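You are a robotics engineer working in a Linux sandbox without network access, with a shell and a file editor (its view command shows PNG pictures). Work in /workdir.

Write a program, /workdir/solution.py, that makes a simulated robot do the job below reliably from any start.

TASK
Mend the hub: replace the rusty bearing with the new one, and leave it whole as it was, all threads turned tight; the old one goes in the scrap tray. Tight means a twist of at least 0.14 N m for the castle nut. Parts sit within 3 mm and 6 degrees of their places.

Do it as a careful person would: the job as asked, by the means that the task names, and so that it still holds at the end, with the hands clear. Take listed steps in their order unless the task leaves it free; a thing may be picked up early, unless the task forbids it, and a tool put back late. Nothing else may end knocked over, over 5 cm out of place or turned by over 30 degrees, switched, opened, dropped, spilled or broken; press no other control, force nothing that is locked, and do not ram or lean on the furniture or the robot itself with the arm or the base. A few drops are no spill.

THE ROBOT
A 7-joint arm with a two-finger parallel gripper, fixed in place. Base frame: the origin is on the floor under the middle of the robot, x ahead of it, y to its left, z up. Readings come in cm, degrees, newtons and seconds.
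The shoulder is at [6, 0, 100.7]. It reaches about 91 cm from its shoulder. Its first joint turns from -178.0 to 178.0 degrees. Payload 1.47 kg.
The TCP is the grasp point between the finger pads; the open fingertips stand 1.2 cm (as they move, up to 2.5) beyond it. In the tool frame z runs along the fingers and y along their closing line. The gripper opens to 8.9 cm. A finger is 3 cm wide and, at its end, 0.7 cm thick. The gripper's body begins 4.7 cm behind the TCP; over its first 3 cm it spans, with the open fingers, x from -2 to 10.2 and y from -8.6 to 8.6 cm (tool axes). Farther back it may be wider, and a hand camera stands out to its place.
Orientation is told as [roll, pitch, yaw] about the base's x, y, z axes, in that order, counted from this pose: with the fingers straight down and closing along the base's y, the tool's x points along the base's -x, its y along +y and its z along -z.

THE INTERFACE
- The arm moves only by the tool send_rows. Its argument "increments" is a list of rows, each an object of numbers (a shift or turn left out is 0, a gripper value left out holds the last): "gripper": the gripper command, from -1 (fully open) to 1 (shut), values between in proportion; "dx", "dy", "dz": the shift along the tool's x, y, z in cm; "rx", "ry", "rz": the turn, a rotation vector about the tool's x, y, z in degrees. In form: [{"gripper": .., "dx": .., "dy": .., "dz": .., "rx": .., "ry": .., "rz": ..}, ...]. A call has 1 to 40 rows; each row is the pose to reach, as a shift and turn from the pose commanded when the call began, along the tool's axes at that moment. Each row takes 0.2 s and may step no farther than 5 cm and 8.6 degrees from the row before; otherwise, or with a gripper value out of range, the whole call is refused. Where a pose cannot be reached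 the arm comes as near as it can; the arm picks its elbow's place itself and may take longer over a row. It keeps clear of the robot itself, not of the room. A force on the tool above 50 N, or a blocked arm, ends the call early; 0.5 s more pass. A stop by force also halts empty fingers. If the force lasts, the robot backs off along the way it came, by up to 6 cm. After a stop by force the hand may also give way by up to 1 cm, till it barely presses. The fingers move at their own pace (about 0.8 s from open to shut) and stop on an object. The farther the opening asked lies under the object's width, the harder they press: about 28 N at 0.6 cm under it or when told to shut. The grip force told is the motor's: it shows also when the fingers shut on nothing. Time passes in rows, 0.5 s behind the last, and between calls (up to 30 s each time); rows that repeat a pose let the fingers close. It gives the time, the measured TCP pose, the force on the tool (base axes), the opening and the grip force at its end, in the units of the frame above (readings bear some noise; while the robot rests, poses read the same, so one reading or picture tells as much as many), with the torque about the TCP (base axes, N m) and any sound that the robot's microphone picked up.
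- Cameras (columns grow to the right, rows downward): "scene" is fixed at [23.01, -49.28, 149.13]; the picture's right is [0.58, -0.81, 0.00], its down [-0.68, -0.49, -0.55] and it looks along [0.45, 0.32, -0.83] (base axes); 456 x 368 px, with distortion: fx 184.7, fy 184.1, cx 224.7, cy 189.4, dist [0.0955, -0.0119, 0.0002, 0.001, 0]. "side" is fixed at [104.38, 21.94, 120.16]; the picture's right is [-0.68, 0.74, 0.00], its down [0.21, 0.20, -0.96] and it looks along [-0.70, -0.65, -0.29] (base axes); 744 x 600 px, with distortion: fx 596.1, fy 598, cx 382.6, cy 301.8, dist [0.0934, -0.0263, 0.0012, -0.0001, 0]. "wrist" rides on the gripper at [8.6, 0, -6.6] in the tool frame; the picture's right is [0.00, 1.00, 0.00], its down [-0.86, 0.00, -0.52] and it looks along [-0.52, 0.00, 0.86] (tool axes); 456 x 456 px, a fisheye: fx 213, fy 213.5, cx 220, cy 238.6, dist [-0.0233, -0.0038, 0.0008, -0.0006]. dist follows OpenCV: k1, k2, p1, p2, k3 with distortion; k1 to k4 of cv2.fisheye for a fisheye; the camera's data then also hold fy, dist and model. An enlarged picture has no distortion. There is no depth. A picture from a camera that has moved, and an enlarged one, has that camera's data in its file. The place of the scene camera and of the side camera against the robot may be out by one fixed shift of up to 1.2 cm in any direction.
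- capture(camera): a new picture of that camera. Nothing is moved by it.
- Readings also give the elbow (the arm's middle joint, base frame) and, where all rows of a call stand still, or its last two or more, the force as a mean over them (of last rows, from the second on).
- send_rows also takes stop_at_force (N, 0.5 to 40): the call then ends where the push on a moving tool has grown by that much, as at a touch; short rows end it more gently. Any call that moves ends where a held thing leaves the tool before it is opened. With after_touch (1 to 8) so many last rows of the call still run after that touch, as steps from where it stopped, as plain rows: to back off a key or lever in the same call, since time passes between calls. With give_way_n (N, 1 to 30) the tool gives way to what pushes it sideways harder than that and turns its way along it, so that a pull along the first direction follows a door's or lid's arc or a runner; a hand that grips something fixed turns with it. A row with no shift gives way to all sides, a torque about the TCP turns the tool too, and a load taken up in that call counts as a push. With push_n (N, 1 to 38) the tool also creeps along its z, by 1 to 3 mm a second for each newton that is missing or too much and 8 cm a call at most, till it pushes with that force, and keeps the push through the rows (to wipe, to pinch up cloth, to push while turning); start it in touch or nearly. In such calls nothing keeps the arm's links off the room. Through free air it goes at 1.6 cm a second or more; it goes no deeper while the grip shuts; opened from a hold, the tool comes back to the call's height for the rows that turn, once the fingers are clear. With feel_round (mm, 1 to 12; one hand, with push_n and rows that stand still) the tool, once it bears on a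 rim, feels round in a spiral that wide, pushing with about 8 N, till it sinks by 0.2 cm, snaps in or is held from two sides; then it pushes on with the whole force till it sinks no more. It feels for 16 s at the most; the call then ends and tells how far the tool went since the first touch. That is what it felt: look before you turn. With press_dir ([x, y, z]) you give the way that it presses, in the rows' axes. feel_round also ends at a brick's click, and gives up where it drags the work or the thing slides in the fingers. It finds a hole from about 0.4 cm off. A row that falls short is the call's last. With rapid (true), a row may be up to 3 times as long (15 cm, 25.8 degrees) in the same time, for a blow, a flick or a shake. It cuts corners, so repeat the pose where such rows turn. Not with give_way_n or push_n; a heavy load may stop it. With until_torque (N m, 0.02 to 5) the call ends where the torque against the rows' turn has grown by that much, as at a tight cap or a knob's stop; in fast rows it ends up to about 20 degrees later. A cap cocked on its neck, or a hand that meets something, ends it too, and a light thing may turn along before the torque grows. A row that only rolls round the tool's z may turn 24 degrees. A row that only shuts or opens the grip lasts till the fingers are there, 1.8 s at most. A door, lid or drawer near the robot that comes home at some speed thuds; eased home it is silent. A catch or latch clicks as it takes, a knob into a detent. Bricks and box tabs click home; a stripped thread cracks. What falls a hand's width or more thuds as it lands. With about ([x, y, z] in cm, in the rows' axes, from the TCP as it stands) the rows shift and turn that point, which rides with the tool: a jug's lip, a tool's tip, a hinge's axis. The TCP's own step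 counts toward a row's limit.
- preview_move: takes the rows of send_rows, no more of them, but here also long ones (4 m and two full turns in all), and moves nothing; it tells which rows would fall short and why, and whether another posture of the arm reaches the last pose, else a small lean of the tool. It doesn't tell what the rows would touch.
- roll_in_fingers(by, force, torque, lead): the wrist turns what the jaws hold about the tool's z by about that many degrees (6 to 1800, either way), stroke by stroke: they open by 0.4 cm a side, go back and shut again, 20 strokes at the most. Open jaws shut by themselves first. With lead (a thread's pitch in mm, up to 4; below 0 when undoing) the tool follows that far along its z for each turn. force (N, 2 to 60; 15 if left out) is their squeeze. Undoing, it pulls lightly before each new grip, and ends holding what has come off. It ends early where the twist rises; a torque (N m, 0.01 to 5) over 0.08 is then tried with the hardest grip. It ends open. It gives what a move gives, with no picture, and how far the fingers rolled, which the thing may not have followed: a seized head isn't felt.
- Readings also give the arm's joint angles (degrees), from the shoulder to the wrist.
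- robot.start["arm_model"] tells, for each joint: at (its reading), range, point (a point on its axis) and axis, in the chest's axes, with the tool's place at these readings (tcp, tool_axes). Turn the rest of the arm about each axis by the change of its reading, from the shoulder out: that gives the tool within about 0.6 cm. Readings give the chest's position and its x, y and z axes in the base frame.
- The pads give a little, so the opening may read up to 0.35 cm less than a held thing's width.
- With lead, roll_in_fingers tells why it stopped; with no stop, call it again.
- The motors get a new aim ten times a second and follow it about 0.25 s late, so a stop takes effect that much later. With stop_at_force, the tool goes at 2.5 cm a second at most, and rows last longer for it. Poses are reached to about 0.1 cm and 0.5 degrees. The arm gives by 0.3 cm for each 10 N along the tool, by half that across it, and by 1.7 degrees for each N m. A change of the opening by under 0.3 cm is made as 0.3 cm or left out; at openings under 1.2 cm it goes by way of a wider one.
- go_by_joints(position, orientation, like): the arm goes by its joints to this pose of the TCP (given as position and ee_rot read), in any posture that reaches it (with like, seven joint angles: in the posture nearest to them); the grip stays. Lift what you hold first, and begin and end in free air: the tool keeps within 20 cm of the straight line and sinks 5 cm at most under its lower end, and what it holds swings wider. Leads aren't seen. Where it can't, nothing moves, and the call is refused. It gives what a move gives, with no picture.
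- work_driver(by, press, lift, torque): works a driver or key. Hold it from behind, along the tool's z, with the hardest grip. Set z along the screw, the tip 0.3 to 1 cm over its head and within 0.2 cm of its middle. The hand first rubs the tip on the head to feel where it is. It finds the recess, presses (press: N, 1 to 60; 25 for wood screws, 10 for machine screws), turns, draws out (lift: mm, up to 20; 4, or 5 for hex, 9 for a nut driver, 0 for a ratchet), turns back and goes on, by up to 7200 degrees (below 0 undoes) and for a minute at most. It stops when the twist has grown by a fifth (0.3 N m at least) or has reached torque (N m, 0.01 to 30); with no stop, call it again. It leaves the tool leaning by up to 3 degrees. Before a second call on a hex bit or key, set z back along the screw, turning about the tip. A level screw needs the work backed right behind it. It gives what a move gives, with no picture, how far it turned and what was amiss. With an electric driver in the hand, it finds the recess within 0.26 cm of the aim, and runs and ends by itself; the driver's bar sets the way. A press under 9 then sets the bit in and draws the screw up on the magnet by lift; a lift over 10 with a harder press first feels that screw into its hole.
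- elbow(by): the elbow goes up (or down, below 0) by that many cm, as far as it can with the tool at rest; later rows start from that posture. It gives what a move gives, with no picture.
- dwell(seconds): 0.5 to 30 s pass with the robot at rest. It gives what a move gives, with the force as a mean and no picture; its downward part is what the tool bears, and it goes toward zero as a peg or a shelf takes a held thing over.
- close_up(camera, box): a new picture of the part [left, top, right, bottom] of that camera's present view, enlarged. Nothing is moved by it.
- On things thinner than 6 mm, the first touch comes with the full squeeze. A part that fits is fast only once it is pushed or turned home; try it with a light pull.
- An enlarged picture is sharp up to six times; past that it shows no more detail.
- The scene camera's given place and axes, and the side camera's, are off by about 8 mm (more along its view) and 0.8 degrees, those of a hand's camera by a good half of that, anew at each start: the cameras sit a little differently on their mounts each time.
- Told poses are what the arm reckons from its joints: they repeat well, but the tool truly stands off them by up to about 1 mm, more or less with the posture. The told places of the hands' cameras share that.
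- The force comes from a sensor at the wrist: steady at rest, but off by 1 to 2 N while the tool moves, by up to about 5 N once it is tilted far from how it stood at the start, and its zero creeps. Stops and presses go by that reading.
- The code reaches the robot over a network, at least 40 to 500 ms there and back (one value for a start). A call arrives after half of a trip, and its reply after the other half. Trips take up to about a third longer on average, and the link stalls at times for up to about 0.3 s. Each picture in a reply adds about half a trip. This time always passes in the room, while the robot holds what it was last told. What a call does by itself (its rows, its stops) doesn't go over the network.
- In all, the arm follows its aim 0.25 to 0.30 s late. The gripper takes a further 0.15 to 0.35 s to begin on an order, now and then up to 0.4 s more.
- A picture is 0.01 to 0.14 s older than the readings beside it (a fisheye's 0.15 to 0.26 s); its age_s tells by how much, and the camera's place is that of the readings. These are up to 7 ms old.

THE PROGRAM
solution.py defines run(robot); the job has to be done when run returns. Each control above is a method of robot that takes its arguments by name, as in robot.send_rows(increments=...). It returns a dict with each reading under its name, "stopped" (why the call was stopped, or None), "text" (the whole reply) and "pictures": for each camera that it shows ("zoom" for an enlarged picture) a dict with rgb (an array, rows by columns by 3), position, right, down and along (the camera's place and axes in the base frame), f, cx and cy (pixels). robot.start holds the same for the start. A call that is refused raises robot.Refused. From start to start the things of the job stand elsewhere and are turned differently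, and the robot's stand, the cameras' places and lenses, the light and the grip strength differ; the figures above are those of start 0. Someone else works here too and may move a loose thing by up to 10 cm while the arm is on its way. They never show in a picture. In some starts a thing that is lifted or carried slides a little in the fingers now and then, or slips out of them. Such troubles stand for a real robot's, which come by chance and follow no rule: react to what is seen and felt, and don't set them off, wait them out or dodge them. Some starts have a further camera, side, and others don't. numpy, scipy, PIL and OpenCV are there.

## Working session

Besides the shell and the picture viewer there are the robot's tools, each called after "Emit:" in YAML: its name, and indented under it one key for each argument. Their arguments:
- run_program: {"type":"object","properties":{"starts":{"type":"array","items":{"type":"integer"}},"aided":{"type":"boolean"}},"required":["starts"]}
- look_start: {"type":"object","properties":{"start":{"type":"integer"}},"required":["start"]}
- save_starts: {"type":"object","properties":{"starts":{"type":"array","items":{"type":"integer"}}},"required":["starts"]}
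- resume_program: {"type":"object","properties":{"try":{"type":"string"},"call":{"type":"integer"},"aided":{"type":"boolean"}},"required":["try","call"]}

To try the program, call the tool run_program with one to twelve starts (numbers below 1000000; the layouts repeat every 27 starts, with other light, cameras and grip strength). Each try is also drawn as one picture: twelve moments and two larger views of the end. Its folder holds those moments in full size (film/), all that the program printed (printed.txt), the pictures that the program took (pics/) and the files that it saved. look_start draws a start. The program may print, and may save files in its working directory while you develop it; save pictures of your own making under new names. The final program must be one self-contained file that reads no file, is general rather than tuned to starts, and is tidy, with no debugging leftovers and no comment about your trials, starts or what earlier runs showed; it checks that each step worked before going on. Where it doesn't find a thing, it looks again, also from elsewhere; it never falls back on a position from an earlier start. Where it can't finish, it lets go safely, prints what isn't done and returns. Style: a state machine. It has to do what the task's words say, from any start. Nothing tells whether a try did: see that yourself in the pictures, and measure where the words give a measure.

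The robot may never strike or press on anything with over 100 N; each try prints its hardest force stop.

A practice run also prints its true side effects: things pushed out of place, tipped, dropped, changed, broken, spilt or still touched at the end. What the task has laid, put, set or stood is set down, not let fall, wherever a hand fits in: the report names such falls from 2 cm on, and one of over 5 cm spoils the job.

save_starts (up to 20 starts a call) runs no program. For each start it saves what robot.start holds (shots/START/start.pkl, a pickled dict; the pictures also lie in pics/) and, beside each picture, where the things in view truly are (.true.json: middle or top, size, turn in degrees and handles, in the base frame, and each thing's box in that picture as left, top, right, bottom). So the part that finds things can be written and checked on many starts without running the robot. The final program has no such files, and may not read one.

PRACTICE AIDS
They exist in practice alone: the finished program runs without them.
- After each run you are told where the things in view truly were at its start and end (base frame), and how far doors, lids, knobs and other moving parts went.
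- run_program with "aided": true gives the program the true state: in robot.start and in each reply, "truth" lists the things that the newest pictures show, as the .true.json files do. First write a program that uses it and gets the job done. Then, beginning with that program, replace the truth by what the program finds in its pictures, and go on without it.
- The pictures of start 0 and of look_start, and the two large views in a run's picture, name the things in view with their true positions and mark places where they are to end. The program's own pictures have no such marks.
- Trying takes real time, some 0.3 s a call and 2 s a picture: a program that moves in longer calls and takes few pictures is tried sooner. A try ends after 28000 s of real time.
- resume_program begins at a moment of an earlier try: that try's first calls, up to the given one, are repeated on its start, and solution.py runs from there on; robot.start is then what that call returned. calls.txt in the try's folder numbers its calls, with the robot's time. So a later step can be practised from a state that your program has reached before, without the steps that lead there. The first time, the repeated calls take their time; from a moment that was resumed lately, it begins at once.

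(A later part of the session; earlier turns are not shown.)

```bash
cd /workdir; cat src/c_vision.py src/d_bench.py
```

```text
# ------------------------------------------------------------------ vision

FISHEYE_REACH = 1.02  # radians off the axis within which the wrist camera is used
EDGE_CONTRAST = 14.0  # Lab difference at which an edge counts half


class View:
    """A picture with its camera model and, for the wrist camera, the hand's pose and opening."""

    def __init__(self, picture, hand=None, mount_error=np.zeros(6)):
        self.rgb = np.asarray(picture['rgb'], np.uint8)
        self.told_eye = np.array(picture['position'], float)
        self.told_axes = unit(np.array([picture[k] for k in ('right', 'down', 'along')], float))
        self.focal = np.array([picture['f'], picture.get('fy', picture['f'])])
        self.middle = np.array([picture['cx'], picture['cy']])
        self.fisheye = picture.get('model') == 'fisheye'
        self.dist = list(picture.get('dist', [0.0] * 4))
        self.hand = hand
        self.edge_maps = {}
        self.remount(mount_error)

    def remount(self, error):
        """Correct the told camera pose by a shift and a turn in the tool's axes."""
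        tool = self.hand[1] if self.hand else np.eye(3)
        self.eye = self.told_eye + tool @ error[:3]
        self.axes = self.told_axes @ turn(tool @ error[3:]).T

    def project(self, points):
        d = (points - self.eye) @ self.axes.T
        r = np.hypot(d[..., 0], d[..., 1]) + 1e-9
        k = self.dist
        if self.fisheye:
            t = np.minimum(np.arctan2(r, d[..., 2]), 1.5)
            q = t * t
            image_r = t * (1 + q * (k[0] + q * (k[1] + q * (k[2] + q * k[3]))))
        else:
            t = np.minimum(r / np.maximum(d[..., 2], 1e-3), 2.5)
            image_r = t * (1 + t * t * (k[0] + t * t * k[1]))
        return self.middle + self.focal * d[..., :2] * (image_r / r)[..., None]

    def shows(self, points):
        """Which points lie in the picture and are not behind the hand."""
        px = self.project(points)
        seen = np.all((px > 2) & (px < np.array(self.rgb.shape[1::-1]) - 3), axis=-1)
        if self.fisheye:
            seen &= unit(points - self.eye) @ self.axes[2] > math.cos(FISHEYE_REACH)
        if self.hand:
            position, axes, width = self.hand
            eye = (self.eye - position) @ axes
            ray = (points - position) @ axes - eye
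            for low, high in hand_boxes(width, margin=0.15)[:-2]:
                a, b = (low - eye) / (ray + 1e-9), (high - eye) / (ray + 1e-9)
                enter, leave = np.minimum(a, b).max(-1), np.maximum(a, b).min(-1)
                seen &= ~((enter < leave) & (enter > 0) & (enter < 1))
        return seen

    def sample(self, image, points):
        """Values of an image of this view at an array (rows, columns, 3) of points."""
        return cv2.remap(image, self.project(points).astype(np.float32), None, cv2.INTER_LINEAR)

    def edge_map(self, blur):
        """Edge strength (0 to 1) times the cosine and sine of twice the edge's direction."""
        if blur not in self.edge_maps:
            smooth = cv2.GaussianBlur(cv2.cvtColor(self.rgb.astype(np.float32) / 255, cv2.COLOR_RGB2Lab), (0, 0), blur)
            gx, gy = (cv2.Sobel(smooth, cv2.CV_32F, *d) * (blur + 1) * 0.3 for d in ((1, 0), (0, 1)))
            xx, xy, yy = (gx * gx).sum(2), (gx * gy).sum(2), (gy * gy).sum(2)
            size = np.sqrt(xx + yy) + 1e-6
            self.edge_maps[blur] = np.dstack([xx - yy, 2 * xy]) / (size * (size + EDGE_CONTRAST))[..., None]
        return self.edge_maps[blur]


class Pose:
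    """Where a part is: the middle of its underside, its axes, and how well pictures bear that out."""

    def __init__(self, origin, axes=np.eye(3), score=0.0):
        self.origin, self.axes, self.score = np.array(origin, float), axes, score

    def point(self, local):
        return self.origin + np.asarray(local, float) @ self.axes.T

    def local(self, points):
        return (points - self.origin) @ self.axes

    def moved(self, twist):
        return Pose(self.origin + twist[:3], turn(twist[3:]) @ self.axes, self.score)

    @property
    def tilt(self):
        return math.degrees(math.acos(np.clip(self.axes[2, 2], -1, 1)))

    @property
    def yaw(self):
        return heading_of(self.axes[:, 0])


def visible_edges(view, shape, pose, others=()):
    """Points and directions of the shape's edges that the view can show."""
    points, directions = shape.edges(pose.local(view.eye))
    points, directions = pose.point(points), directions @ pose.axes.T
    seen = view.shows(points)
    for other, where in others:
        seen &= ~other.hides(where.local(points), where.local(view.eye))
    return points[seen], directions[seen]


def fit(views, shape, pose, freedoms, others=(), rounds=4):
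    """Lay the shape's edges on those in the views.

    Each freedom is a twist (shift, turn) that spans the range to be searched. The search narrows
    from round to round while the pictures are looked at more sharply.
    """
    random = np.random.default_rng(0)
    freedoms = np.array(freedoms, float)
    spread = 1.0
    for left in range(rounds - 1, -1, -1):
        terms = []
        for view in views:
            points, directions = visible_edges(view, shape, pose, others)
            if len(points) < 12:
                continue
            px = view.project(points)
            along = unit(view.project(points + 0.01 * directions) - px)
            normal = np.column_stack([along[:, 1] ** 2 - along[:, 0] ** 2, -2 * along[:, 0] * along[:, 1]])
            shifts = np.array([view.project(pose.moved(0.01 * f).point(pose.local(points))) - px for f in freedoms])
            shifts = (100 * shifts).astype(np.float32)
            reach = spread * np.linalg.norm(shifts, axis=2).mean(1).max()
            blur = int(np.clip(2 ** round(math.log2(max(reach / 10, 1))), 1, 4)) if left else 1
            terms.append((view.edge_map(blur), px.astype(np.float32), shifts, normal.astype(np.float32)))
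        if not terms:
            return Pose(pose.origin, pose.axes)
        best, size = np.zeros(len(freedoms)), spread
        for count in (900, 200, 120, 120):
            steps = best + size * random.uniform(-1, 1, (count, len(freedoms)))
            steps[0] = best
            scores = sum(np.einsum('snk,nk->s', cv2.remap(edges, px + np.tensordot(
                steps.astype(np.float32), shifts, 1), None, cv2.INTER_LINEAR), normal)
                for edges, px, shifts, normal in terms)
            best, size = steps[np.argmax(scores)], size * 0.4
        pose = pose.moved(best @ freedoms)
        pose.score = float(scores.max() / sum(len(term[1]) for term in terms))
        spread *= 0.3
    return pose


def best_of(poses):
    return max(poses, key=lambda pose: pose.score)


def fit_turned(views, shape, pose, freedoms, period, others=()):
    """The same for a shape that may stand turned about its axis, and looks alike after each period."""
    if not period:
        return fit(views, shape, pose, freedoms, others)
    axis = pose.axes[:, 2]
    starts = [pose.moved(np.r_[0, 0, 0, angle * axis]) for angle in np.arange(-period / 2, period / 2, 10)]
    return best_of(fit(views, shape, start, freedoms + spins(5 * axis), others) for start in starts)


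def slides(*shifts):
    return [np.r_[s, 0, 0, 0] for s in shifts]


def spins(*turns):
    return [np.r_[0, 0, 0, t] for t in turns]


def level(reach):
    return slides([reach, 0, 0], [0, reach, 0])


def across(view, point, reach, depth):
    """Freedoms across the line of sight and along it."""
    ray = unit(point - view.eye)
    side = unit(np.cross(ray, view.axes[0]))
    return slides(reach * side, reach * np.cross(ray, side), depth * ray)


def silhouette(view, shape, pose):
    """A row of points behind the shape that it covers in this view."""
    middle = pose.point(shape.height / 2 * UP)
    side, down, back = (f[:3] for f in across(view, middle, 1.3 * shape.radius, shape.radius + shape.height))
    steps = np.linspace(-1, 1, 21)
    points = (middle + back + steps[:, None, None] * side + steps[:, None] * down).reshape(-1, 3)
    return points[shape.hides(pose.local(points), pose.local(view.eye))][None]


def mount_error(views, sightings):
    """The wrist camera's mounting error and the place of one fixed point seen in several views.

    The sightings are reckoned with the camera as told. Also gives the greatest miss in cm.
    """
    rows, misses = [np.eye(6, 9) / 0.5], [np.zeros(6)]
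    for view, seen in zip(views, sightings):
        tool, ray = view.hand[1], seen - view.eye
        weight = (np.eye(3) - 0.75 * np.outer(unit(ray), unit(ray))) / 0.04
        swing = np.cross(tool.T, ray).T * math.pi / 180
        rows.append(weight @ np.hstack([tool, swing, -np.eye(3)]))
        misses.append(-weight @ seen)
    rows, misses = np.vstack(rows), np.concatenate(misses)
    solution = np.linalg.lstsq(rows, misses, rcond=None)[0]
    return solution[:6], solution[6:], 0.04 * float(np.abs(rows @ solution - misses)[6:].max())


def grid(middle, half, cell):
    steps = np.arange(-half, half + cell / 2, cell)
    return np.stack(np.broadcast_arrays(middle[0] + steps[:, None], middle[1] + steps, middle[2]), axis=-1)


def disc(radius, cell):
    steps = np.arange(-int(radius / cell), int(radius / cell) + 1) * cell
    return (np.hypot(steps[:, None], steps) <= radius + 1e-6).astype(np.uint8)


def colour_mask(view, colour, bench_rgb):
    """Pixels of a named colour, judged against the bench's so that the light does not matter."""
    ratio = np.log((cv2.GaussianBlur(view.rgb.astype(np.float32), (0, 0), 1) + 2) / (bench_rgb + 2))
    light = ratio[..., 1].astype(np.float32)
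    red, blue = ratio[..., 0] - light, ratio[..., 2] - light
    masks = {'green': (red < -0.22) & (blue < 0.2) & (light > -2.2),
             'red': (red > 0.7) & (blue > -0.15),
             'rust': (red > 0.35) & (blue < -0.3) & (light < -0.65),
             'blue': (red < -0.2) & (blue > 0.35),
             'black': (light < -0.75) & (np.abs(red) < 0.25) & (blue > -0.15),
             'brass': (blue < -0.28) & (red > -0.1) & (red < 0.45)}
    if colour in masks:
        return masks[colour].astype(np.float32)
    slope = np.hypot(cv2.Sobel(light, cv2.CV_32F, 1, 0), cv2.Sobel(light, cv2.CV_32F, 0, 1)) / 8
    thing = (np.hypot(red, blue) > 0.1) | (light < -0.8) | (light > 0.35) | (slope > 0.06)
    bare = 1 - cv2.morphologyEx(thing.astype(np.uint8), cv2.MORPH_CLOSE, np.ones((5, 5), np.uint8))
    _, labels, stats, _ = cv2.connectedComponentsWithStats(bare, connectivity=4)
    thing = (bare == 0) | (stats[labels, cv2.CC_STAT_AREA] < 500)
    if colour == 'steel':
        thing &= ~masks['green'] & (blue - red > -0.15)
    return thing.astype(np.float32)


def colour_share(views, colour, bench_rgb, points):
    """For each point, the share of the views that show it in this colour."""
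    seen = [view.shows(points) for view in views]
    hits = sum(s * view.sample(colour_mask(view, colour, bench_rgb), points) for s, view in zip(seen, views))
    return np.float32(hits / np.maximum(sum(seen), 1))


def patches(share, points, radius, least):
    """Places where the share is high over a disc of this radius and low around it, with their strength."""
    cell = points[1, 0, 0] - points[0, 0, 0]
    inner, outer = disc(radius, cell), disc(radius + 2.0, cell)
    inside, around = (cv2.filter2D(share, -1, k.astype(np.float32)) for k in (inner, outer))
    strength = inside / inner.sum() - (around - inside) / (outer.sum() - inner.sum())
    strength = cv2.GaussianBlur(strength, (0, 0), 1)
    peaks = np.argwhere((strength == cv2.dilate(strength, outer)) & (strength > least))
    return sorted(((points[i, j], float(strength[i, j])) for i, j in peaks), key=lambda peak: -peak[1])


# ------------------------------------------------------------- bench model

@dataclasses.dataclass(eq=False)
class Part:
    """A loose part and what is known of it."""

    name: str
    shape: Shape
    colour: str
    seat: float             # height of its underside over the bench when it is mounted
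    width: float            # opening of the fingers that hold it
    grip_height: float      # height of the fingertips over its underside
    least_score: float      # a fit below this is something else
    period: float = 0.0     # it looks the same after this turn; 0 for a round part
    phase: float = 0.0      # heading, from its yaw, that suits the fingers
    lies: tuple = (0, 25, 90, 155, 180)     # tilts at which it may come to rest
    touch: float = 3.0      # force that tells that it has been set down
    pose: Pose = None
    last_seen: np.ndarray = None

    def middle(self, pose):
        return pose.point(self.shape.height / 2 * UP)

    def lowest(self, pose):
        return float(pose.point(self.shape.hull)[:, 2].min())

    def resting(self, tilt, place, heading=0.0):
        """Its pose when it lies on a place with its top tilted toward the heading."""
        pose = Pose(np.zeros(3), turn(heading * UP) @ turn([0, tilt, 0]))
        return Pose(place - at_height(self.middle(pose), self.lowest(pose)), pose.axes)


class Bench:
    """How high things stand around the spindle, seen from above."""

    CELL = 0.5
    MARGINS = (0.0, 0.5, 1.0, 1.5)

    def __init__(self, foot):
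        self.z = foot[2]
        self.foot = foot
        self.points = grid(foot, 44, self.CELL)
        self.clutter = np.zeros(self.points.shape[:2], np.float32)
        self.tray = None

    def cells(self, points):
        index = np.round((points[..., :2] - self.points[0, 0, :2]) / self.CELL).astype(int)
        index = np.clip(index, 0, len(self.clutter) - 1)
        return index[..., 0], index[..., 1]

    def distances(self, middle):
        return np.linalg.norm(self.points[..., :2] - middle[:2], axis=-1)

    def carve(self, views, bench_rgb):
        """A place is free from that height on where some view shows bare bench through it."""
        masks = [colour_mask(view, 'thing', bench_rgb) for view in views]
        filled = np.ones(self.clutter.shape, bool)
        self.clutter[:] = 0
        for height in (0.3, *range(1, 10), *range(10, 30, 2)):
            points = self.points[filled][None] + height * UP
            free = sum(view.shows(points) & (view.sample(mask, points) < 0.5) for view, mask in zip(views, masks))
            filled[filled] = free[0] == 0
            self.clutter[filled] = height + 0.7
            if not filled.any():
                break
        self.clutter = cv2.morphologyEx(self.clutter, cv2.MORPH_CLOSE, disc(1.0, self.CELL))
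        self.clutter[(self.distances(self.foot) <= PLATE_REACH) & (self.clutter > 0)] = PLATE_HEIGHT
        self.clutter[self.distances(self.foot) <= BLOCK_REACH] = BLOCK_HEIGHT

    def in_tray(self, points, margin=0.0):
        return np.all(np.abs(self.tray.local(points)[..., :2]) <= TRAY_SIZE / 2 + margin, axis=-1)

    def forget(self, where):
        """Take something that is known by its shape out of the clutter."""
        self.clutter[where & (self.distances(self.foot) > PLATE_REACH - 0.5)] = 0

    def heights(self, placed):
        """The clutter with the tray and these (shape, pose) pairs standing on it."""
        heights = self.clutter.copy()
        if self.tray:
            heights[self.in_tray(self.points, 0.1)] = TRAY_RIM
            heights[self.in_tray(self.points, -0.5)] = TRAY_FLOOR
        for shape, pose in placed:
            for middle, radius in shape.discs:
                top = pose.point(middle)[2] - self.z + radius * math.sin(math.radians(pose.tilt))
                covered = self.distances(pose.point(middle)) <= radius + 0.1
                heights[covered] = np.maximum(heights[covered], top)
        return heights

    def grown(self, placed):
        """The heights, widened by each of the margins."""
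        heights = self.heights(placed)
        return [cv2.dilate(heights, disc(margin, self.CELL)) for margin in self.MARGINS]

    def underside(self, position, axes, opening):
        """How low the hand hangs over each place."""
        points = position + hand_points(round(opening, 1)) @ axes.T
        lowest = np.full(self.clutter.shape, 99, np.float32)
        np.minimum.at(lowest, self.cells(points), points[:, 2] - self.z)
        return lowest

    def room(self, grown, position, axes, opening):
        """The widest margin that the hand keeps from everything; below 0, the more so the more it is in the way."""
        lowest = self.underside(position, axes, opening)
        overlaps = [np.maximum(heights - lowest, 0)[heights > 0].sum() for heights in grown]
        kept = [margin for margin, overlap in zip(self.MARGINS, overlaps) if overlap == 0]
        return max(kept, default=-1 - math.log1p(overlaps[0]))
```

```bash
cd /workdir; cat src/e_arm.py src/f_site.py
```

```text
# --------------------------------------------------------------------- arm

FULL_OPENING = 8.9
CAMERA_PLACE = np.array([8.6, 0.0, -6.6])
USUAL_POSTURE = [-25, 0, 100, 0, 60, 0]    # joints 2 to 7
NEAREST, FARTHEST = 33.0, 67.0  # distances from the shoulder between which the hand works freely


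class Trouble(Exception):
    """A step did not work."""


class OutOfReach(Trouble):
    """The arm fell short of a pose."""


class Slipped(Trouble):
    """The held part has left the fingers."""


class Arm:
    """Moves in the base frame, and pictures from the wrist."""

    def __init__(self, robot):
        self.robot = robot
        self.shoulder = np.add(robot.start['chest position'], robot.start['arm_model']['point'][1])
        self.opening = FULL_OPENING
        self.held_width = None
        self.mount_error = np.zeros(6)
        self.note(robot.start, resync=True)
        self.first_view = self.wide_view()

    def note(self, reply, resync=False):
        """Take in a reply; with resync, later moves count from where the tool is."""
        self.reply, self.settled = reply, False
        self.hand = (np.array(reply['position']), axes_of(reply['ee_rot']), reply['grip_width'])
        if resync:
            self.position, self.axes = self.hand[:2]

    @property
    def frame(self):
        return Pose(*self.hand[:2])

    @property
    def joints(self):
        return self.reply['joint angles']

    def way_to(self, position, axes):
        """Shift and turn in the tool's axes; a roll goes the way that the last joint allows."""
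        spin = Rotation.from_matrix(self.axes.T @ axes).as_rotvec(degrees=True)
        angle = np.linalg.norm(spin)
        if abs(spin[2]) > max(0.95 * angle, 90) and abs(self.joints[6] + spin[2]) > 180:
            spin *= 1 - 360 / angle
        return self.axes.T @ (position - self.position), spin

    def row(self, shift, spin):
        values = [1 - 2 * self.opening / FULL_OPENING, *shift, *spin]
        return dict(zip(('gripper', 'dx', 'dy', 'dz', 'rx', 'ry', 'rz'), map(float, values)))

    def can_reach(self, poses):
        rows = [self.row(*self.way_to(*pose)) for pose in poses]
        try:
            return 'fall short' not in self.robot.preview_move(increments=rows)['text']
        except self.robot.Refused:
            return False

    def send(self, steps, guard=None):
        """Send a row for each (shift, spin). With a guard, a push of that force ends them: tells if one did."""
        rows = [self.row(*step) for step in steps]
        reply = self.robot.send_rows(increments=rows, **({'stop_at_force': guard} if guard else {}))
        short = 'out of reach' in reply['text']
        self.position, self.axes = self.position + self.axes @ steps[-1][0], self.axes @ turn(steps[-1][1])
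        self.note(reply, resync=short or bool(reply['stopped']))
        if self.held_width and ('left the tool' in reply['text'] or self.hand[2] < self.held_width - 0.55):
            raise Slipped('the part slipped out of the fingers')
        if short:
            raise OutOfReach('a pose is out of reach')
        if reply['stopped'] and not (guard and 'as much as was asked' in reply['text']):
            raise Trouble(f'the arm was stopped: {reply["stopped"]}')
        return bool(reply['stopped'])

    def move(self, position=None, axes=None, step=4.5, guard=None, rest=1):
        """Go straight to a pose; tells if the guard ended the move."""
        position = self.position if position is None else position
        axes = self.axes if axes is None else axes
        shift, spin = self.way_to(position, axes)
        count = max(np.linalg.norm(shift) / step, np.linalg.norm(spin) / 8, 0.1)
        count = math.ceil(count if guard else count * math.pi / 2)
        if count + rest > 40:
            half_way = (self.position + position) / 2, self.axes @ turn(spin / 2)
            return self.move(*half_way, step, guard, 0) or self.move(position, axes, step, guard, rest)
        shares = np.arange(1, count + 1) / count
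        if not guard:
            shares = (1 - np.cos(shares * math.pi)) / 2
        return self.send([(share * shift, share * spin) for share in [*shares, *[1.0] * rest]], guard)

    def follow(self, poses):
        """Pass through poses that lie close together, a row for each."""
        for first in range(0, len(poses), 30):
            self.send([self.way_to(*pose) for pose in poses[first:first + 30]])

    def trim(self):
        """Take out what the last move missed its aim by."""
        position, axes = self.position, self.axes
        for _ in range(3):
            if np.linalg.norm(self.hand[0] - position) < 0.05:
                break
            self.note(self.reply, resync=True)
            self.move(position, axes, rest=3)

    def sink(self, z, guard, slow=1.0):
        """Go straight down to a height, the last stretch slowly; tells if a touch ended it."""
        if self.position[2] > z + slow and self.move(at_height(self.position, z + slow), step=0.5, guard=guard + 1):
            return True
        return slow > 0 and self.move(at_height(self.position, z), step=0.15, guard=guard)

    def set_opening(self, opening):
        self.opening = float(np.clip(opening, 0, FULL_OPENING))
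        self.move(rest=2)

    def pose_at(self, joints):
        """The tool's pose at these joint angles."""
        model = self.robot.start['arm_model']
        link = Pose(self.robot.start['chest position'])
        for angle, at, point, axis in zip(joints, model['at'], model['point'], model['axis']):
            swing = turn((angle - at) * unit(np.array(axis)))
            link = Pose(link.point(point - swing @ point), link.axes @ swing)
        return link.point(model['tcp']), link.axes @ np.transpose(model['tool_axes'])

    def swing(self, position, axes, like):
        reply = self.robot.go_by_joints(position=position.tolist(), orientation=ee_rot_of(axes), like=like.tolist())
        self.note(reply, resync=True)

    def go_by_joints(self, position, axes):
        """Go to a pose in free air, with the elbow up and the wrist unwound; by stages if the arm is wound up."""
        usual = np.array([heading_of(position - self.shoulder), *USUAL_POSTURE])
        for stages_left in (4, 3, 2, 1):
            with contextlib.suppress(self.robot.Refused):
                return self.swing(position, axes, usual)
            self.note(self.robot.elbow(by=30), resync=True)
            stage = self.joints + (usual - self.joints) / stages_left
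            self.swing(*self.pose_at(stage), stage)
        return self.swing(position, axes, usual)

    def roll(self, calls=5, **how):
        """Turn what lies between the fingers until the robot gives a reason to stop; returns its words."""
        for _ in range(calls):
            self.note(self.robot.roll_in_fingers(**how), resync=True)
            if 'stopped:' in self.reply['text']:
                return self.reply['text'].split('stopped:')[1].strip()
        return 'it turns on and on'

    def settle(self):
        """Let the arm come to rest: a picture is a little older than the readings beside it."""
        if not self.settled:
            self.note(self.robot.dwell(seconds=0.6))
            self.settled = True

    def wide_view(self):
        self.settle()
        return View(self.robot.capture(camera='wrist')['pictures']['wrist'], self.hand, self.mount_error)

    def close_view(self, point, half):
        """An enlarged picture of what lies within half of the point."""
        self.settle()
        first = self.first_view
        point = Pose(*first.hand[:2]).point(self.frame.local(point))
        side, down, _ = (freedom[:3] for freedom in across(first, point, half, 0))
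        corners = first.project(point + np.array([side, -side, down, -down]))
        size = np.array(first.rgb.shape[1::-1])
        reach = np.clip(np.ptp(corners, axis=0).max() / 2, size[0] / 12, size[0] / 3.5)
        middle = np.clip(corners.mean(0), reach, size - reach)
        box = [int(v) for v in (*(middle - reach), *(middle + reach))]
        return View(self.robot.close_up(camera='wrist', box=box)['pictures']['zoom'], self.hand, self.mount_error)


# ----------------------------------------------------------------- looking

USUAL_BENCH_HEIGHT = 74.0
HUB_SEAT, FLANGE_TOP = 3.4, 2.2
TRAVEL_HEIGHT = 18.0
LOOK_HEIGHT = 34.0

# Poses about the hub: (turn, tilt, back, aside, height).
CALIBRATION_POSES = ((0, 20, 25, 0, 34), (0, 50, 22, 0, 26), (65, 20, 12, -13, 27), (0, 30, 10, 0, 22),
                     (0, 0, 8.6, 0, 24), (-65, 20, 12, 13, 27))
SURVEY_POSES = ((-50, 20, 18, 20, 28), (0, 10, 25, 0, 30), (50, 20, 18, -20, 28), (0, 20, 8, 0, 30))
FURTHER_POSES = ((-30, 0, 6, 24, 24), (0, 0, 30, 16, 24), (0, 0, 30, -16, 24), (30, 0, 6, -24, 24))


class Site:
    """What the robot knows of the bench, and the looking that keeps it up to date."""

    def __init__(self, arm):
        self.arm = arm
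        self.cap = Part('dust cap', CAP, 'steel', 9.3, 5.48, 1.1, 0.28)
        self.nut = Part('castle nut', NUT, 'black', 11.45, 2.4, 0.3, 0.14, period=60, phase=30)
        self.lock_washer = Part('toothed washer', LOCK_WASHER, 'blue', 11.2, 3.1, 0.0, 0.25, period=30, lies=(0, 25))
        self.washer = Part('spindle washer', WASHER, 'brass', 10.9, 3.84, 0.0, 0.25, lies=(0, 25))
        self.outer_bearing = Part('outer bearing', OUTER_BEARING, 'steel', 9.2, 3.9, 0.9, 0.3)
        self.hub = Part('hub', HUB, 'green', HUB_SEAT, 5.47, 3.0, 0.22, period=90, lies=(0, 25), touch=7.0)
        self.old_bearing = Part('rusty bearing', BEARING, 'rust', 3.4, 4.45, 0.15, 0.2)
        self.new_bearing = Part('new bearing', BEARING, 'steel', 3.4, 4.45, 0.15, 0.33)
        self.parts = [self.cap, self.nut, self.lock_washer, self.washer, self.outer_bearing, self.hub,
                      self.old_bearing, self.new_bearing]
        self.bench = None
        self.bench_rgb = None
        self.heading = None
        self.views = []
        self.first_views = []   # of the bench before anything was moved

    # -- what is known

    def on_spindle(self, part):
        return part.pose is not None and part.pose.tilt < 45 and apart(part.pose.origin, self.bench.foot) < 0.6

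    def above_seat(self, part):
        return part.pose.origin[2] - self.bench.z - part.seat

    def seated(self, part):
        return self.on_spindle(part) and abs(self.above_seat(part)) < 0.3

    def seat_pose(self, part, yaw=0.0):
        return Pose(self.bench.foot + part.seat * UP, turn(yaw * UP))

    def placed(self, but=None):
        """Shapes and poses of what is known; a part is left out with all that shares its axis."""
        placed = [(SPINDLE, Pose(self.bench.foot))] + [(p.shape, p.pose) for p in self.parts if p.pose and p is not but]
        if self.hub.pose:
            placed.append((RIDERS, self.hub.pose))
        return [item for item in placed if not (but and but.pose and apart(item[1].origin, but.pose.origin) < 0.6)]

    # -- getting about

    def travel(self, position, axes):
        """Go up to where nothing is in the way, across, and down again with care."""
        arm, safe = self.arm, self.bench.z + TRAVEL_HEIGHT
        if apart(arm.position, position) > 1.0 or np.linalg.norm(arm.way_to(position, axes)[1]) > 10:
            if arm.position[2] < safe - 0.1:
                arm.move(at_height(arm.position, safe), step=2.5)
            arm.move(at_height(position, max(position[2], safe)), axes)
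        else:
            arm.move(at_height(position, max(position[2], arm.position[2])), axes)
        if arm.position[2] > position[2] + 0.1 and arm.sink(position[2], guard=6, slow=0):
            raise Trouble('something is in the way')

    def pose_about(self, point, turned, tilt, back, aside, height):
        position = point - back * toward(self.heading) + aside * toward(self.heading + 90)
        return at_height(position, self.bench.z + height), attitude(self.heading + turned, tilt)

    def tour(self, poses):
        """Go to each of these poses about the hub that the arm can reach."""
        for about in poses:
            pose = self.pose_about(self.bench.foot, *about)
            if apart(pose[0], self.arm.shoulder) > NEAREST and self.arm.can_reach([pose]):
                self.travel(*pose)
                yield pose

    def go_home(self):
        """Stand back from the hub with the elbow up and the wrist unwound."""
        arm, home = self.arm, self.pose_about(self.bench.foot, *CALIBRATION_POSES[0])
        self.travel(at_height(arm.position, max(arm.position[2], self.bench.z + TRAVEL_HEIGHT)), arm.axes)
        with contextlib.suppress(OutOfReach):
            self.travel(home[0], arm.axes)
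        arm.go_by_joints(*home)

    def straighten_arm(self):
        if max(abs(self.arm.joints[2]), abs(self.arm.joints[4])) > 45:
            self.go_home()

    # -- the hub, the camera and the bench

    def hub_guesses(self):
        """Green patches in the pictures at hand, then in pictures from all round."""
        arm = self.arm
        views = [View(p) for name, p in arm.robot.start['pictures'].items() if name != 'wrist'] + [arm.first_view]
        yield from self.green_patches(views)
        for heading in (0, -45, -90, -135, 45, 90, 135):
            arm.go_by_joints(at_height(arm.shoulder + 38 * toward(heading), USUAL_BENCH_HEIGHT + 38),
                             attitude(heading, 35))
            yield from self.green_patches([arm.wide_view()])

    def green_patches(self, views):
        points = grid(at_height(self.arm.shoulder, USUAL_BENCH_HEIGHT + HUB_SEAT + FLANGE_TOP), 80, 1.0)
        share = sum(colour_share([v], 'green', np.median(v.rgb[v.rgb.max(2) > 25], 0), points) for v in views)
        found = patches(share / len(views), points, HUB.radius, 0.12)
        return [point for point, _ in found if 30 < apart(point, self.arm.shoulder) < 76][:2]

    def find_hub(self):
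        arm = self.arm
        for guess in self.hub_guesses():
            azimuth = heading_of(guess - arm.shoulder)
            arm.go_by_joints(at_height(guess - 22 * toward(azimuth), USUAL_BENCH_HEIGHT + LOOK_HEIGHT),
                             attitude(azimuth, 35))
            for flange in self.green_patches([arm.wide_view()]):
                view = arm.close_view(flange, 11)
                pose = self.fit_capped_hub([view], Pose(flange - FLANGE_TOP * UP), across(view, flange, 2.0, 3.0))
                pose = fit_turned([view], HUB, pose, level(0.1), self.hub.period, [(CAP, self.cap_on(pose))])
                if pose.score > self.hub.least_score:
                    return self.set_hub(pose)
        raise Trouble('the hub was not found')

    def cap_on(self, hub_pose):
        return Pose(hub_pose.origin + (self.cap.seat - HUB_SEAT) * UP)

    def fit_capped_hub(self, views, pose, freedoms):
        for _ in range(2):
            pose = fit(views, HUB, pose, freedoms, [(CAP, self.cap_on(pose))])
            freedoms = 0.4 * np.array(freedoms)
        return pose

    def set_hub(self, pose):
        azimuth = heading_of(pose.origin - self.arm.shoulder)
        self.heading = azimuth + wrap(pose.yaw - azimuth, 90)
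        self.bench = Bench(pose.origin - HUB_SEAT * UP)
        self.hub.pose = self.seat_pose(self.hub, self.heading)
        self.cap.pose = self.seat_pose(self.cap)
        for part in self.parts:
            part.last_seen = self.bench.foot

    def calibrate(self):
        """Learn how the wrist camera sits on its mount from views of the flange from all sides."""
        arm, hub = self.arm, self.hub.pose
        flange = hub.point(FLANGE_TOP * UP)
        arm.mount_error = np.zeros(6)
        close, sightings, self.views = [], [], []
        for _ in self.tour(CALIBRATION_POSES):
            view = arm.close_view(flange, 9)
            pose = self.fit_capped_hub([view], hub, across(view, flange, 1.5, 1.2) + spins(3 * UP))
            if pose.score > self.hub.least_score:
                close.append(view)
                sightings.append(pose.point(FLANGE_TOP * UP))
            self.views.append(arm.wide_view())
        error, flange, miss = mount_error(close, sightings)
        if len(close) < 5 or miss > 0.12:
            raise Trouble('the views of the hub do not agree')
        arm.mount_error = error
        for view in close + self.views:
            view.remount(error)
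        pose = self.fit_capped_hub(close, Pose(flange - FLANGE_TOP * UP, hub.axes), spins(3 * UP))
        self.set_hub(pose)

    def survey(self, poses=SURVEY_POSES, keep=False):
        """Look over the bench and map what stands on it."""
        bench = self.bench
        self.views = self.views if keep else []
        self.views += [self.arm.wide_view() for _ in self.tour(poses)]
        near = grid(bench.foot - 10 * toward(self.heading), 20, 2.0)
        self.bench_rgb = np.median(np.vstack([v.sample(v.rgb, near)[v.shows(near)] for v in self.views]), 0)
        bench.carve(self.views, self.bench_rgb)
        self.see_tray(self.views)
        for part in self.parts:
            if part.pose:
                self.note(part, part.pose)

    def see_tray(self, views):
        """Find the red tray in these views; tells if they show it whole."""
        bench = self.bench
        share = colour_share(views, 'red', self.bench_rgb, bench.points + 0.8 * TRAY_RIM * UP)
        red = cv2.morphologyEx((share > 0.6).astype(np.uint8), cv2.MORPH_OPEN, disc(0.5, bench.CELL))
        count, labels = cv2.connectedComponents(red)
        for label in range(1, count):
            middle, size, angle = cv2.minAreaRect(bench.points[labels == label][:, :2].astype(np.float32))
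            if np.all(np.abs(sorted(size, reverse=True) - TRAY_SIZE) < 2.2):
                bench.tray = Pose([*middle, bench.z], turn((angle + 90 * (size[0] < size[1])) * UP))
                bench.forget(bench.in_tray(bench.points, 1.5))
                return True
        return False

    def see_tray_again(self):
        """Make sure of the tray's place."""
        for pose in itertools.islice(self.viewpoints(self.bench.tray.origin - 4 * toward(self.heading)), 2):
            self.travel(*pose)
            if self.see_tray([self.arm.wide_view()]):
                return
        self.survey()
        if not self.see_tray(self.views):
            raise Trouble('the scrap tray was not found')

    def see_axis(self, tilt=0.0):
        """Measure the spindle's axis from above, with the hand as it will work there."""
        arm, bench = self.arm, self.bench
        back = max((attitude(0, tilt) @ CAMERA_PLACE)[0], 6.5)
        self.travel(*self.pose_about(bench.foot, 0, tilt, back, 0, TRAVEL_HEIGHT))
        view = arm.close_view(bench.foot + SPINDLE.height * UP, 2.5)
        pose = fit([view], SPINDLE, Pose(bench.foot), level(0.2))
        if pose.score < 0.2:
            raise Trouble('the spindle cannot be made out')
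        bench.foot = pose.origin

    # -- the parts

    def note(self, part, pose):
        part.pose, part.last_seen = pose, pose.origin
        self.bench.forget(self.bench.distances(part.middle(pose)) <= part.shape.radius + 1.5)

    def recognise(self, part, pose, view):
        """Take a fitted pose for the part's if the edges and the colour bear it out; tells if they do."""
        part.pose = None
        twin = any(p.pose and p.shape is part.shape and apart(p.pose.origin, pose.origin) < 1 for p in self.parts)
        if twin or pose.score < part.least_score:
            return False
        mirroring = part.colour == 'steel' and pose.score > 1.5 * part.least_score
        share = colour_share([view], part.colour, self.bench_rgb, silhouette(view, part.shape, pose)).mean()
        if mirroring or share > 0.25:
            self.note(part, pose)
        return part.pose is not None

    def look(self, part, guess, reach=0.8):
        """Look at the place where the part should be; tells if it is there."""
        view = self.arm.close_view(part.middle(guess), part.shape.radius + reach + 1)
        part.pose, period = guess, part.period
        if not self.on_spindle(part):
            freedoms, others = level(reach), self.placed(but=part)
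            if 12 < guess.tilt < 168:
                freedoms, period = freedoms + spins(8 * UP), 0
        elif part in (self.cap, self.hub):
            freedoms, others = level(0.2) + slides(reach * UP), []
        else:
            guess = Pose(at_height(self.bench.foot, guess.origin[2]), guess.axes)
            reach *= min(1.0, apart(view.eye, guess.origin) / 6)    # straight from above, height does not show
            freedoms, others = slides(0.1 * view.hand[1][:, 1], reach * UP), [(SPINDLE, Pose(self.bench.foot))]
        return self.recognise(part, fit_turned([view], part.shape, guess, freedoms, period, others), view)

    def viewpoints(self, point):
        """Free poses from which a place is seen, each from another side."""
        grown = self.bench.grown(self.placed())
        for turned, tilt, back in ((0, 0, -2), (80, 0, -2), (-80, 0, -2), (0, 35, 14), (60, 35, 14), (-60, 35, 14),
                                   (0, 55, 25), (0, -10, -6)):
            heading = self.heading + turned
            pose = at_height(point - back * toward(heading), self.bench.z + TRAVEL_HEIGHT), attitude(heading, tilt)
            if (apart(pose[0], self.arm.shoulder) > NEAREST and self.bench.room(grown, *pose, FULL_OPENING) >= 1
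                    and self.arm.can_reach([pose])):
                yield pose

    def look_from_above(self, part, guess):
        """Go and look at the place where the part should be, from a second side too if need be."""
        for pose in itertools.islice(self.viewpoints(part.middle(guess)), 2):
            self.travel(*pose)
            if self.look(part, guess):
                return True
        return False

    def examine(self, part, place):
        """Look at a place from two sides; tells if the part lies there, whichever way."""
        views = []
        for pose in itertools.islice(self.viewpoints(place), 2):
            self.travel(*pose)
            views.append(self.arm.close_view(place + part.shape.height / 2 * UP, part.shape.radius + 3))
        if not views:
            return False
        others, rough = self.placed(), []
        for tilt in part.lies:
            headings = range(0, 360, 20 if tilt == 90 else 45) if tilt % 180 else range(0, int(part.period) or 1, 15)
            freedoms = level(1.5) + slides(0.5 * UP) + spins(8 * UP)
            poses = (part.resting(tilt, place, heading) for heading in headings)
            rough.append(best_of(fit(views, part.shape, pose, freedoms, others) for pose in poses))
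        for reach in (0.5, 0.2):
            freedoms = level(reach) + slides(reach * UP) + spins(*(25 * reach * np.eye(3)))
            rough = [fit(views, part.shape, pose, freedoms, others) for pose in rough]
        return self.recognise(part, best_of(rough), views[0])

    def ground(self):
        """The places on which a dropped part may lie."""
        bench = self.bench
        points = bench.points + np.minimum(bench.heights([]), TRAY_FLOOR)[..., None] * UP
        if self.hub.pose:
            points[bench.distances(self.hub.pose.origin) < HUB.radius, 2] = self.hub.pose.origin[2] + FLANGE_TOP
        return points

    def likely_places(self, part, colour):
        """Where the survey shows a new patch of the part's size in this colour, the most likely first."""
        bench, points = self.bench, self.ground()
        now, before = (colour_share(views, colour, self.bench_rgb, points + part.shape.height / 2 * UP)
                       for views in (self.views, self.first_views))
        known = [p for p in self.parts if p.pose and p is not self.hub]
        places = [(point, strength - apart(point, part.last_seen) / 150) for point, strength in
                  patches(now * (1 - 0.7 * before), points, part.shape.radius, 0.15)
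                  if apart(point, bench.foot) > 2 and all(apart(point, p.pose.origin) > p.shape.radius for p in known)]
        return [point for point, _ in sorted(places, key=lambda place: -place[1])]

    def search(self, part):
        """Find a part wherever it lies: on the spindle, on the hub, in the tray or on the bench."""
        part.pose = None
        if apart(part.last_seen, self.bench.foot) < 4:
            if self.look_from_above(part, self.seat_pose(part).moved(np.r_[0.3 * UP, 0, 0, 0])):
                return
        elif self.examine(part, self.ground()[self.bench.cells(part.last_seen)]):
            return
        self.survey()
        self.comb(part)

    def comb(self, part):
        """Examine the places that the survey suggests; failing those, survey further out."""
        tried = []
        for further, colour in ((False, part.colour), (True, part.colour), (False, 'thing')):
            if further:
                self.survey(FURTHER_POSES, keep=True)
            fresh = [p for p in self.likely_places(part, colour) if all(apart(p, t) > 1.5 for t in tried)]
            for place in fresh[:4]:
                tried.append(place)
                if self.examine(part, place):
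                    return
        raise Trouble(f'the {part.name} was not found')
```

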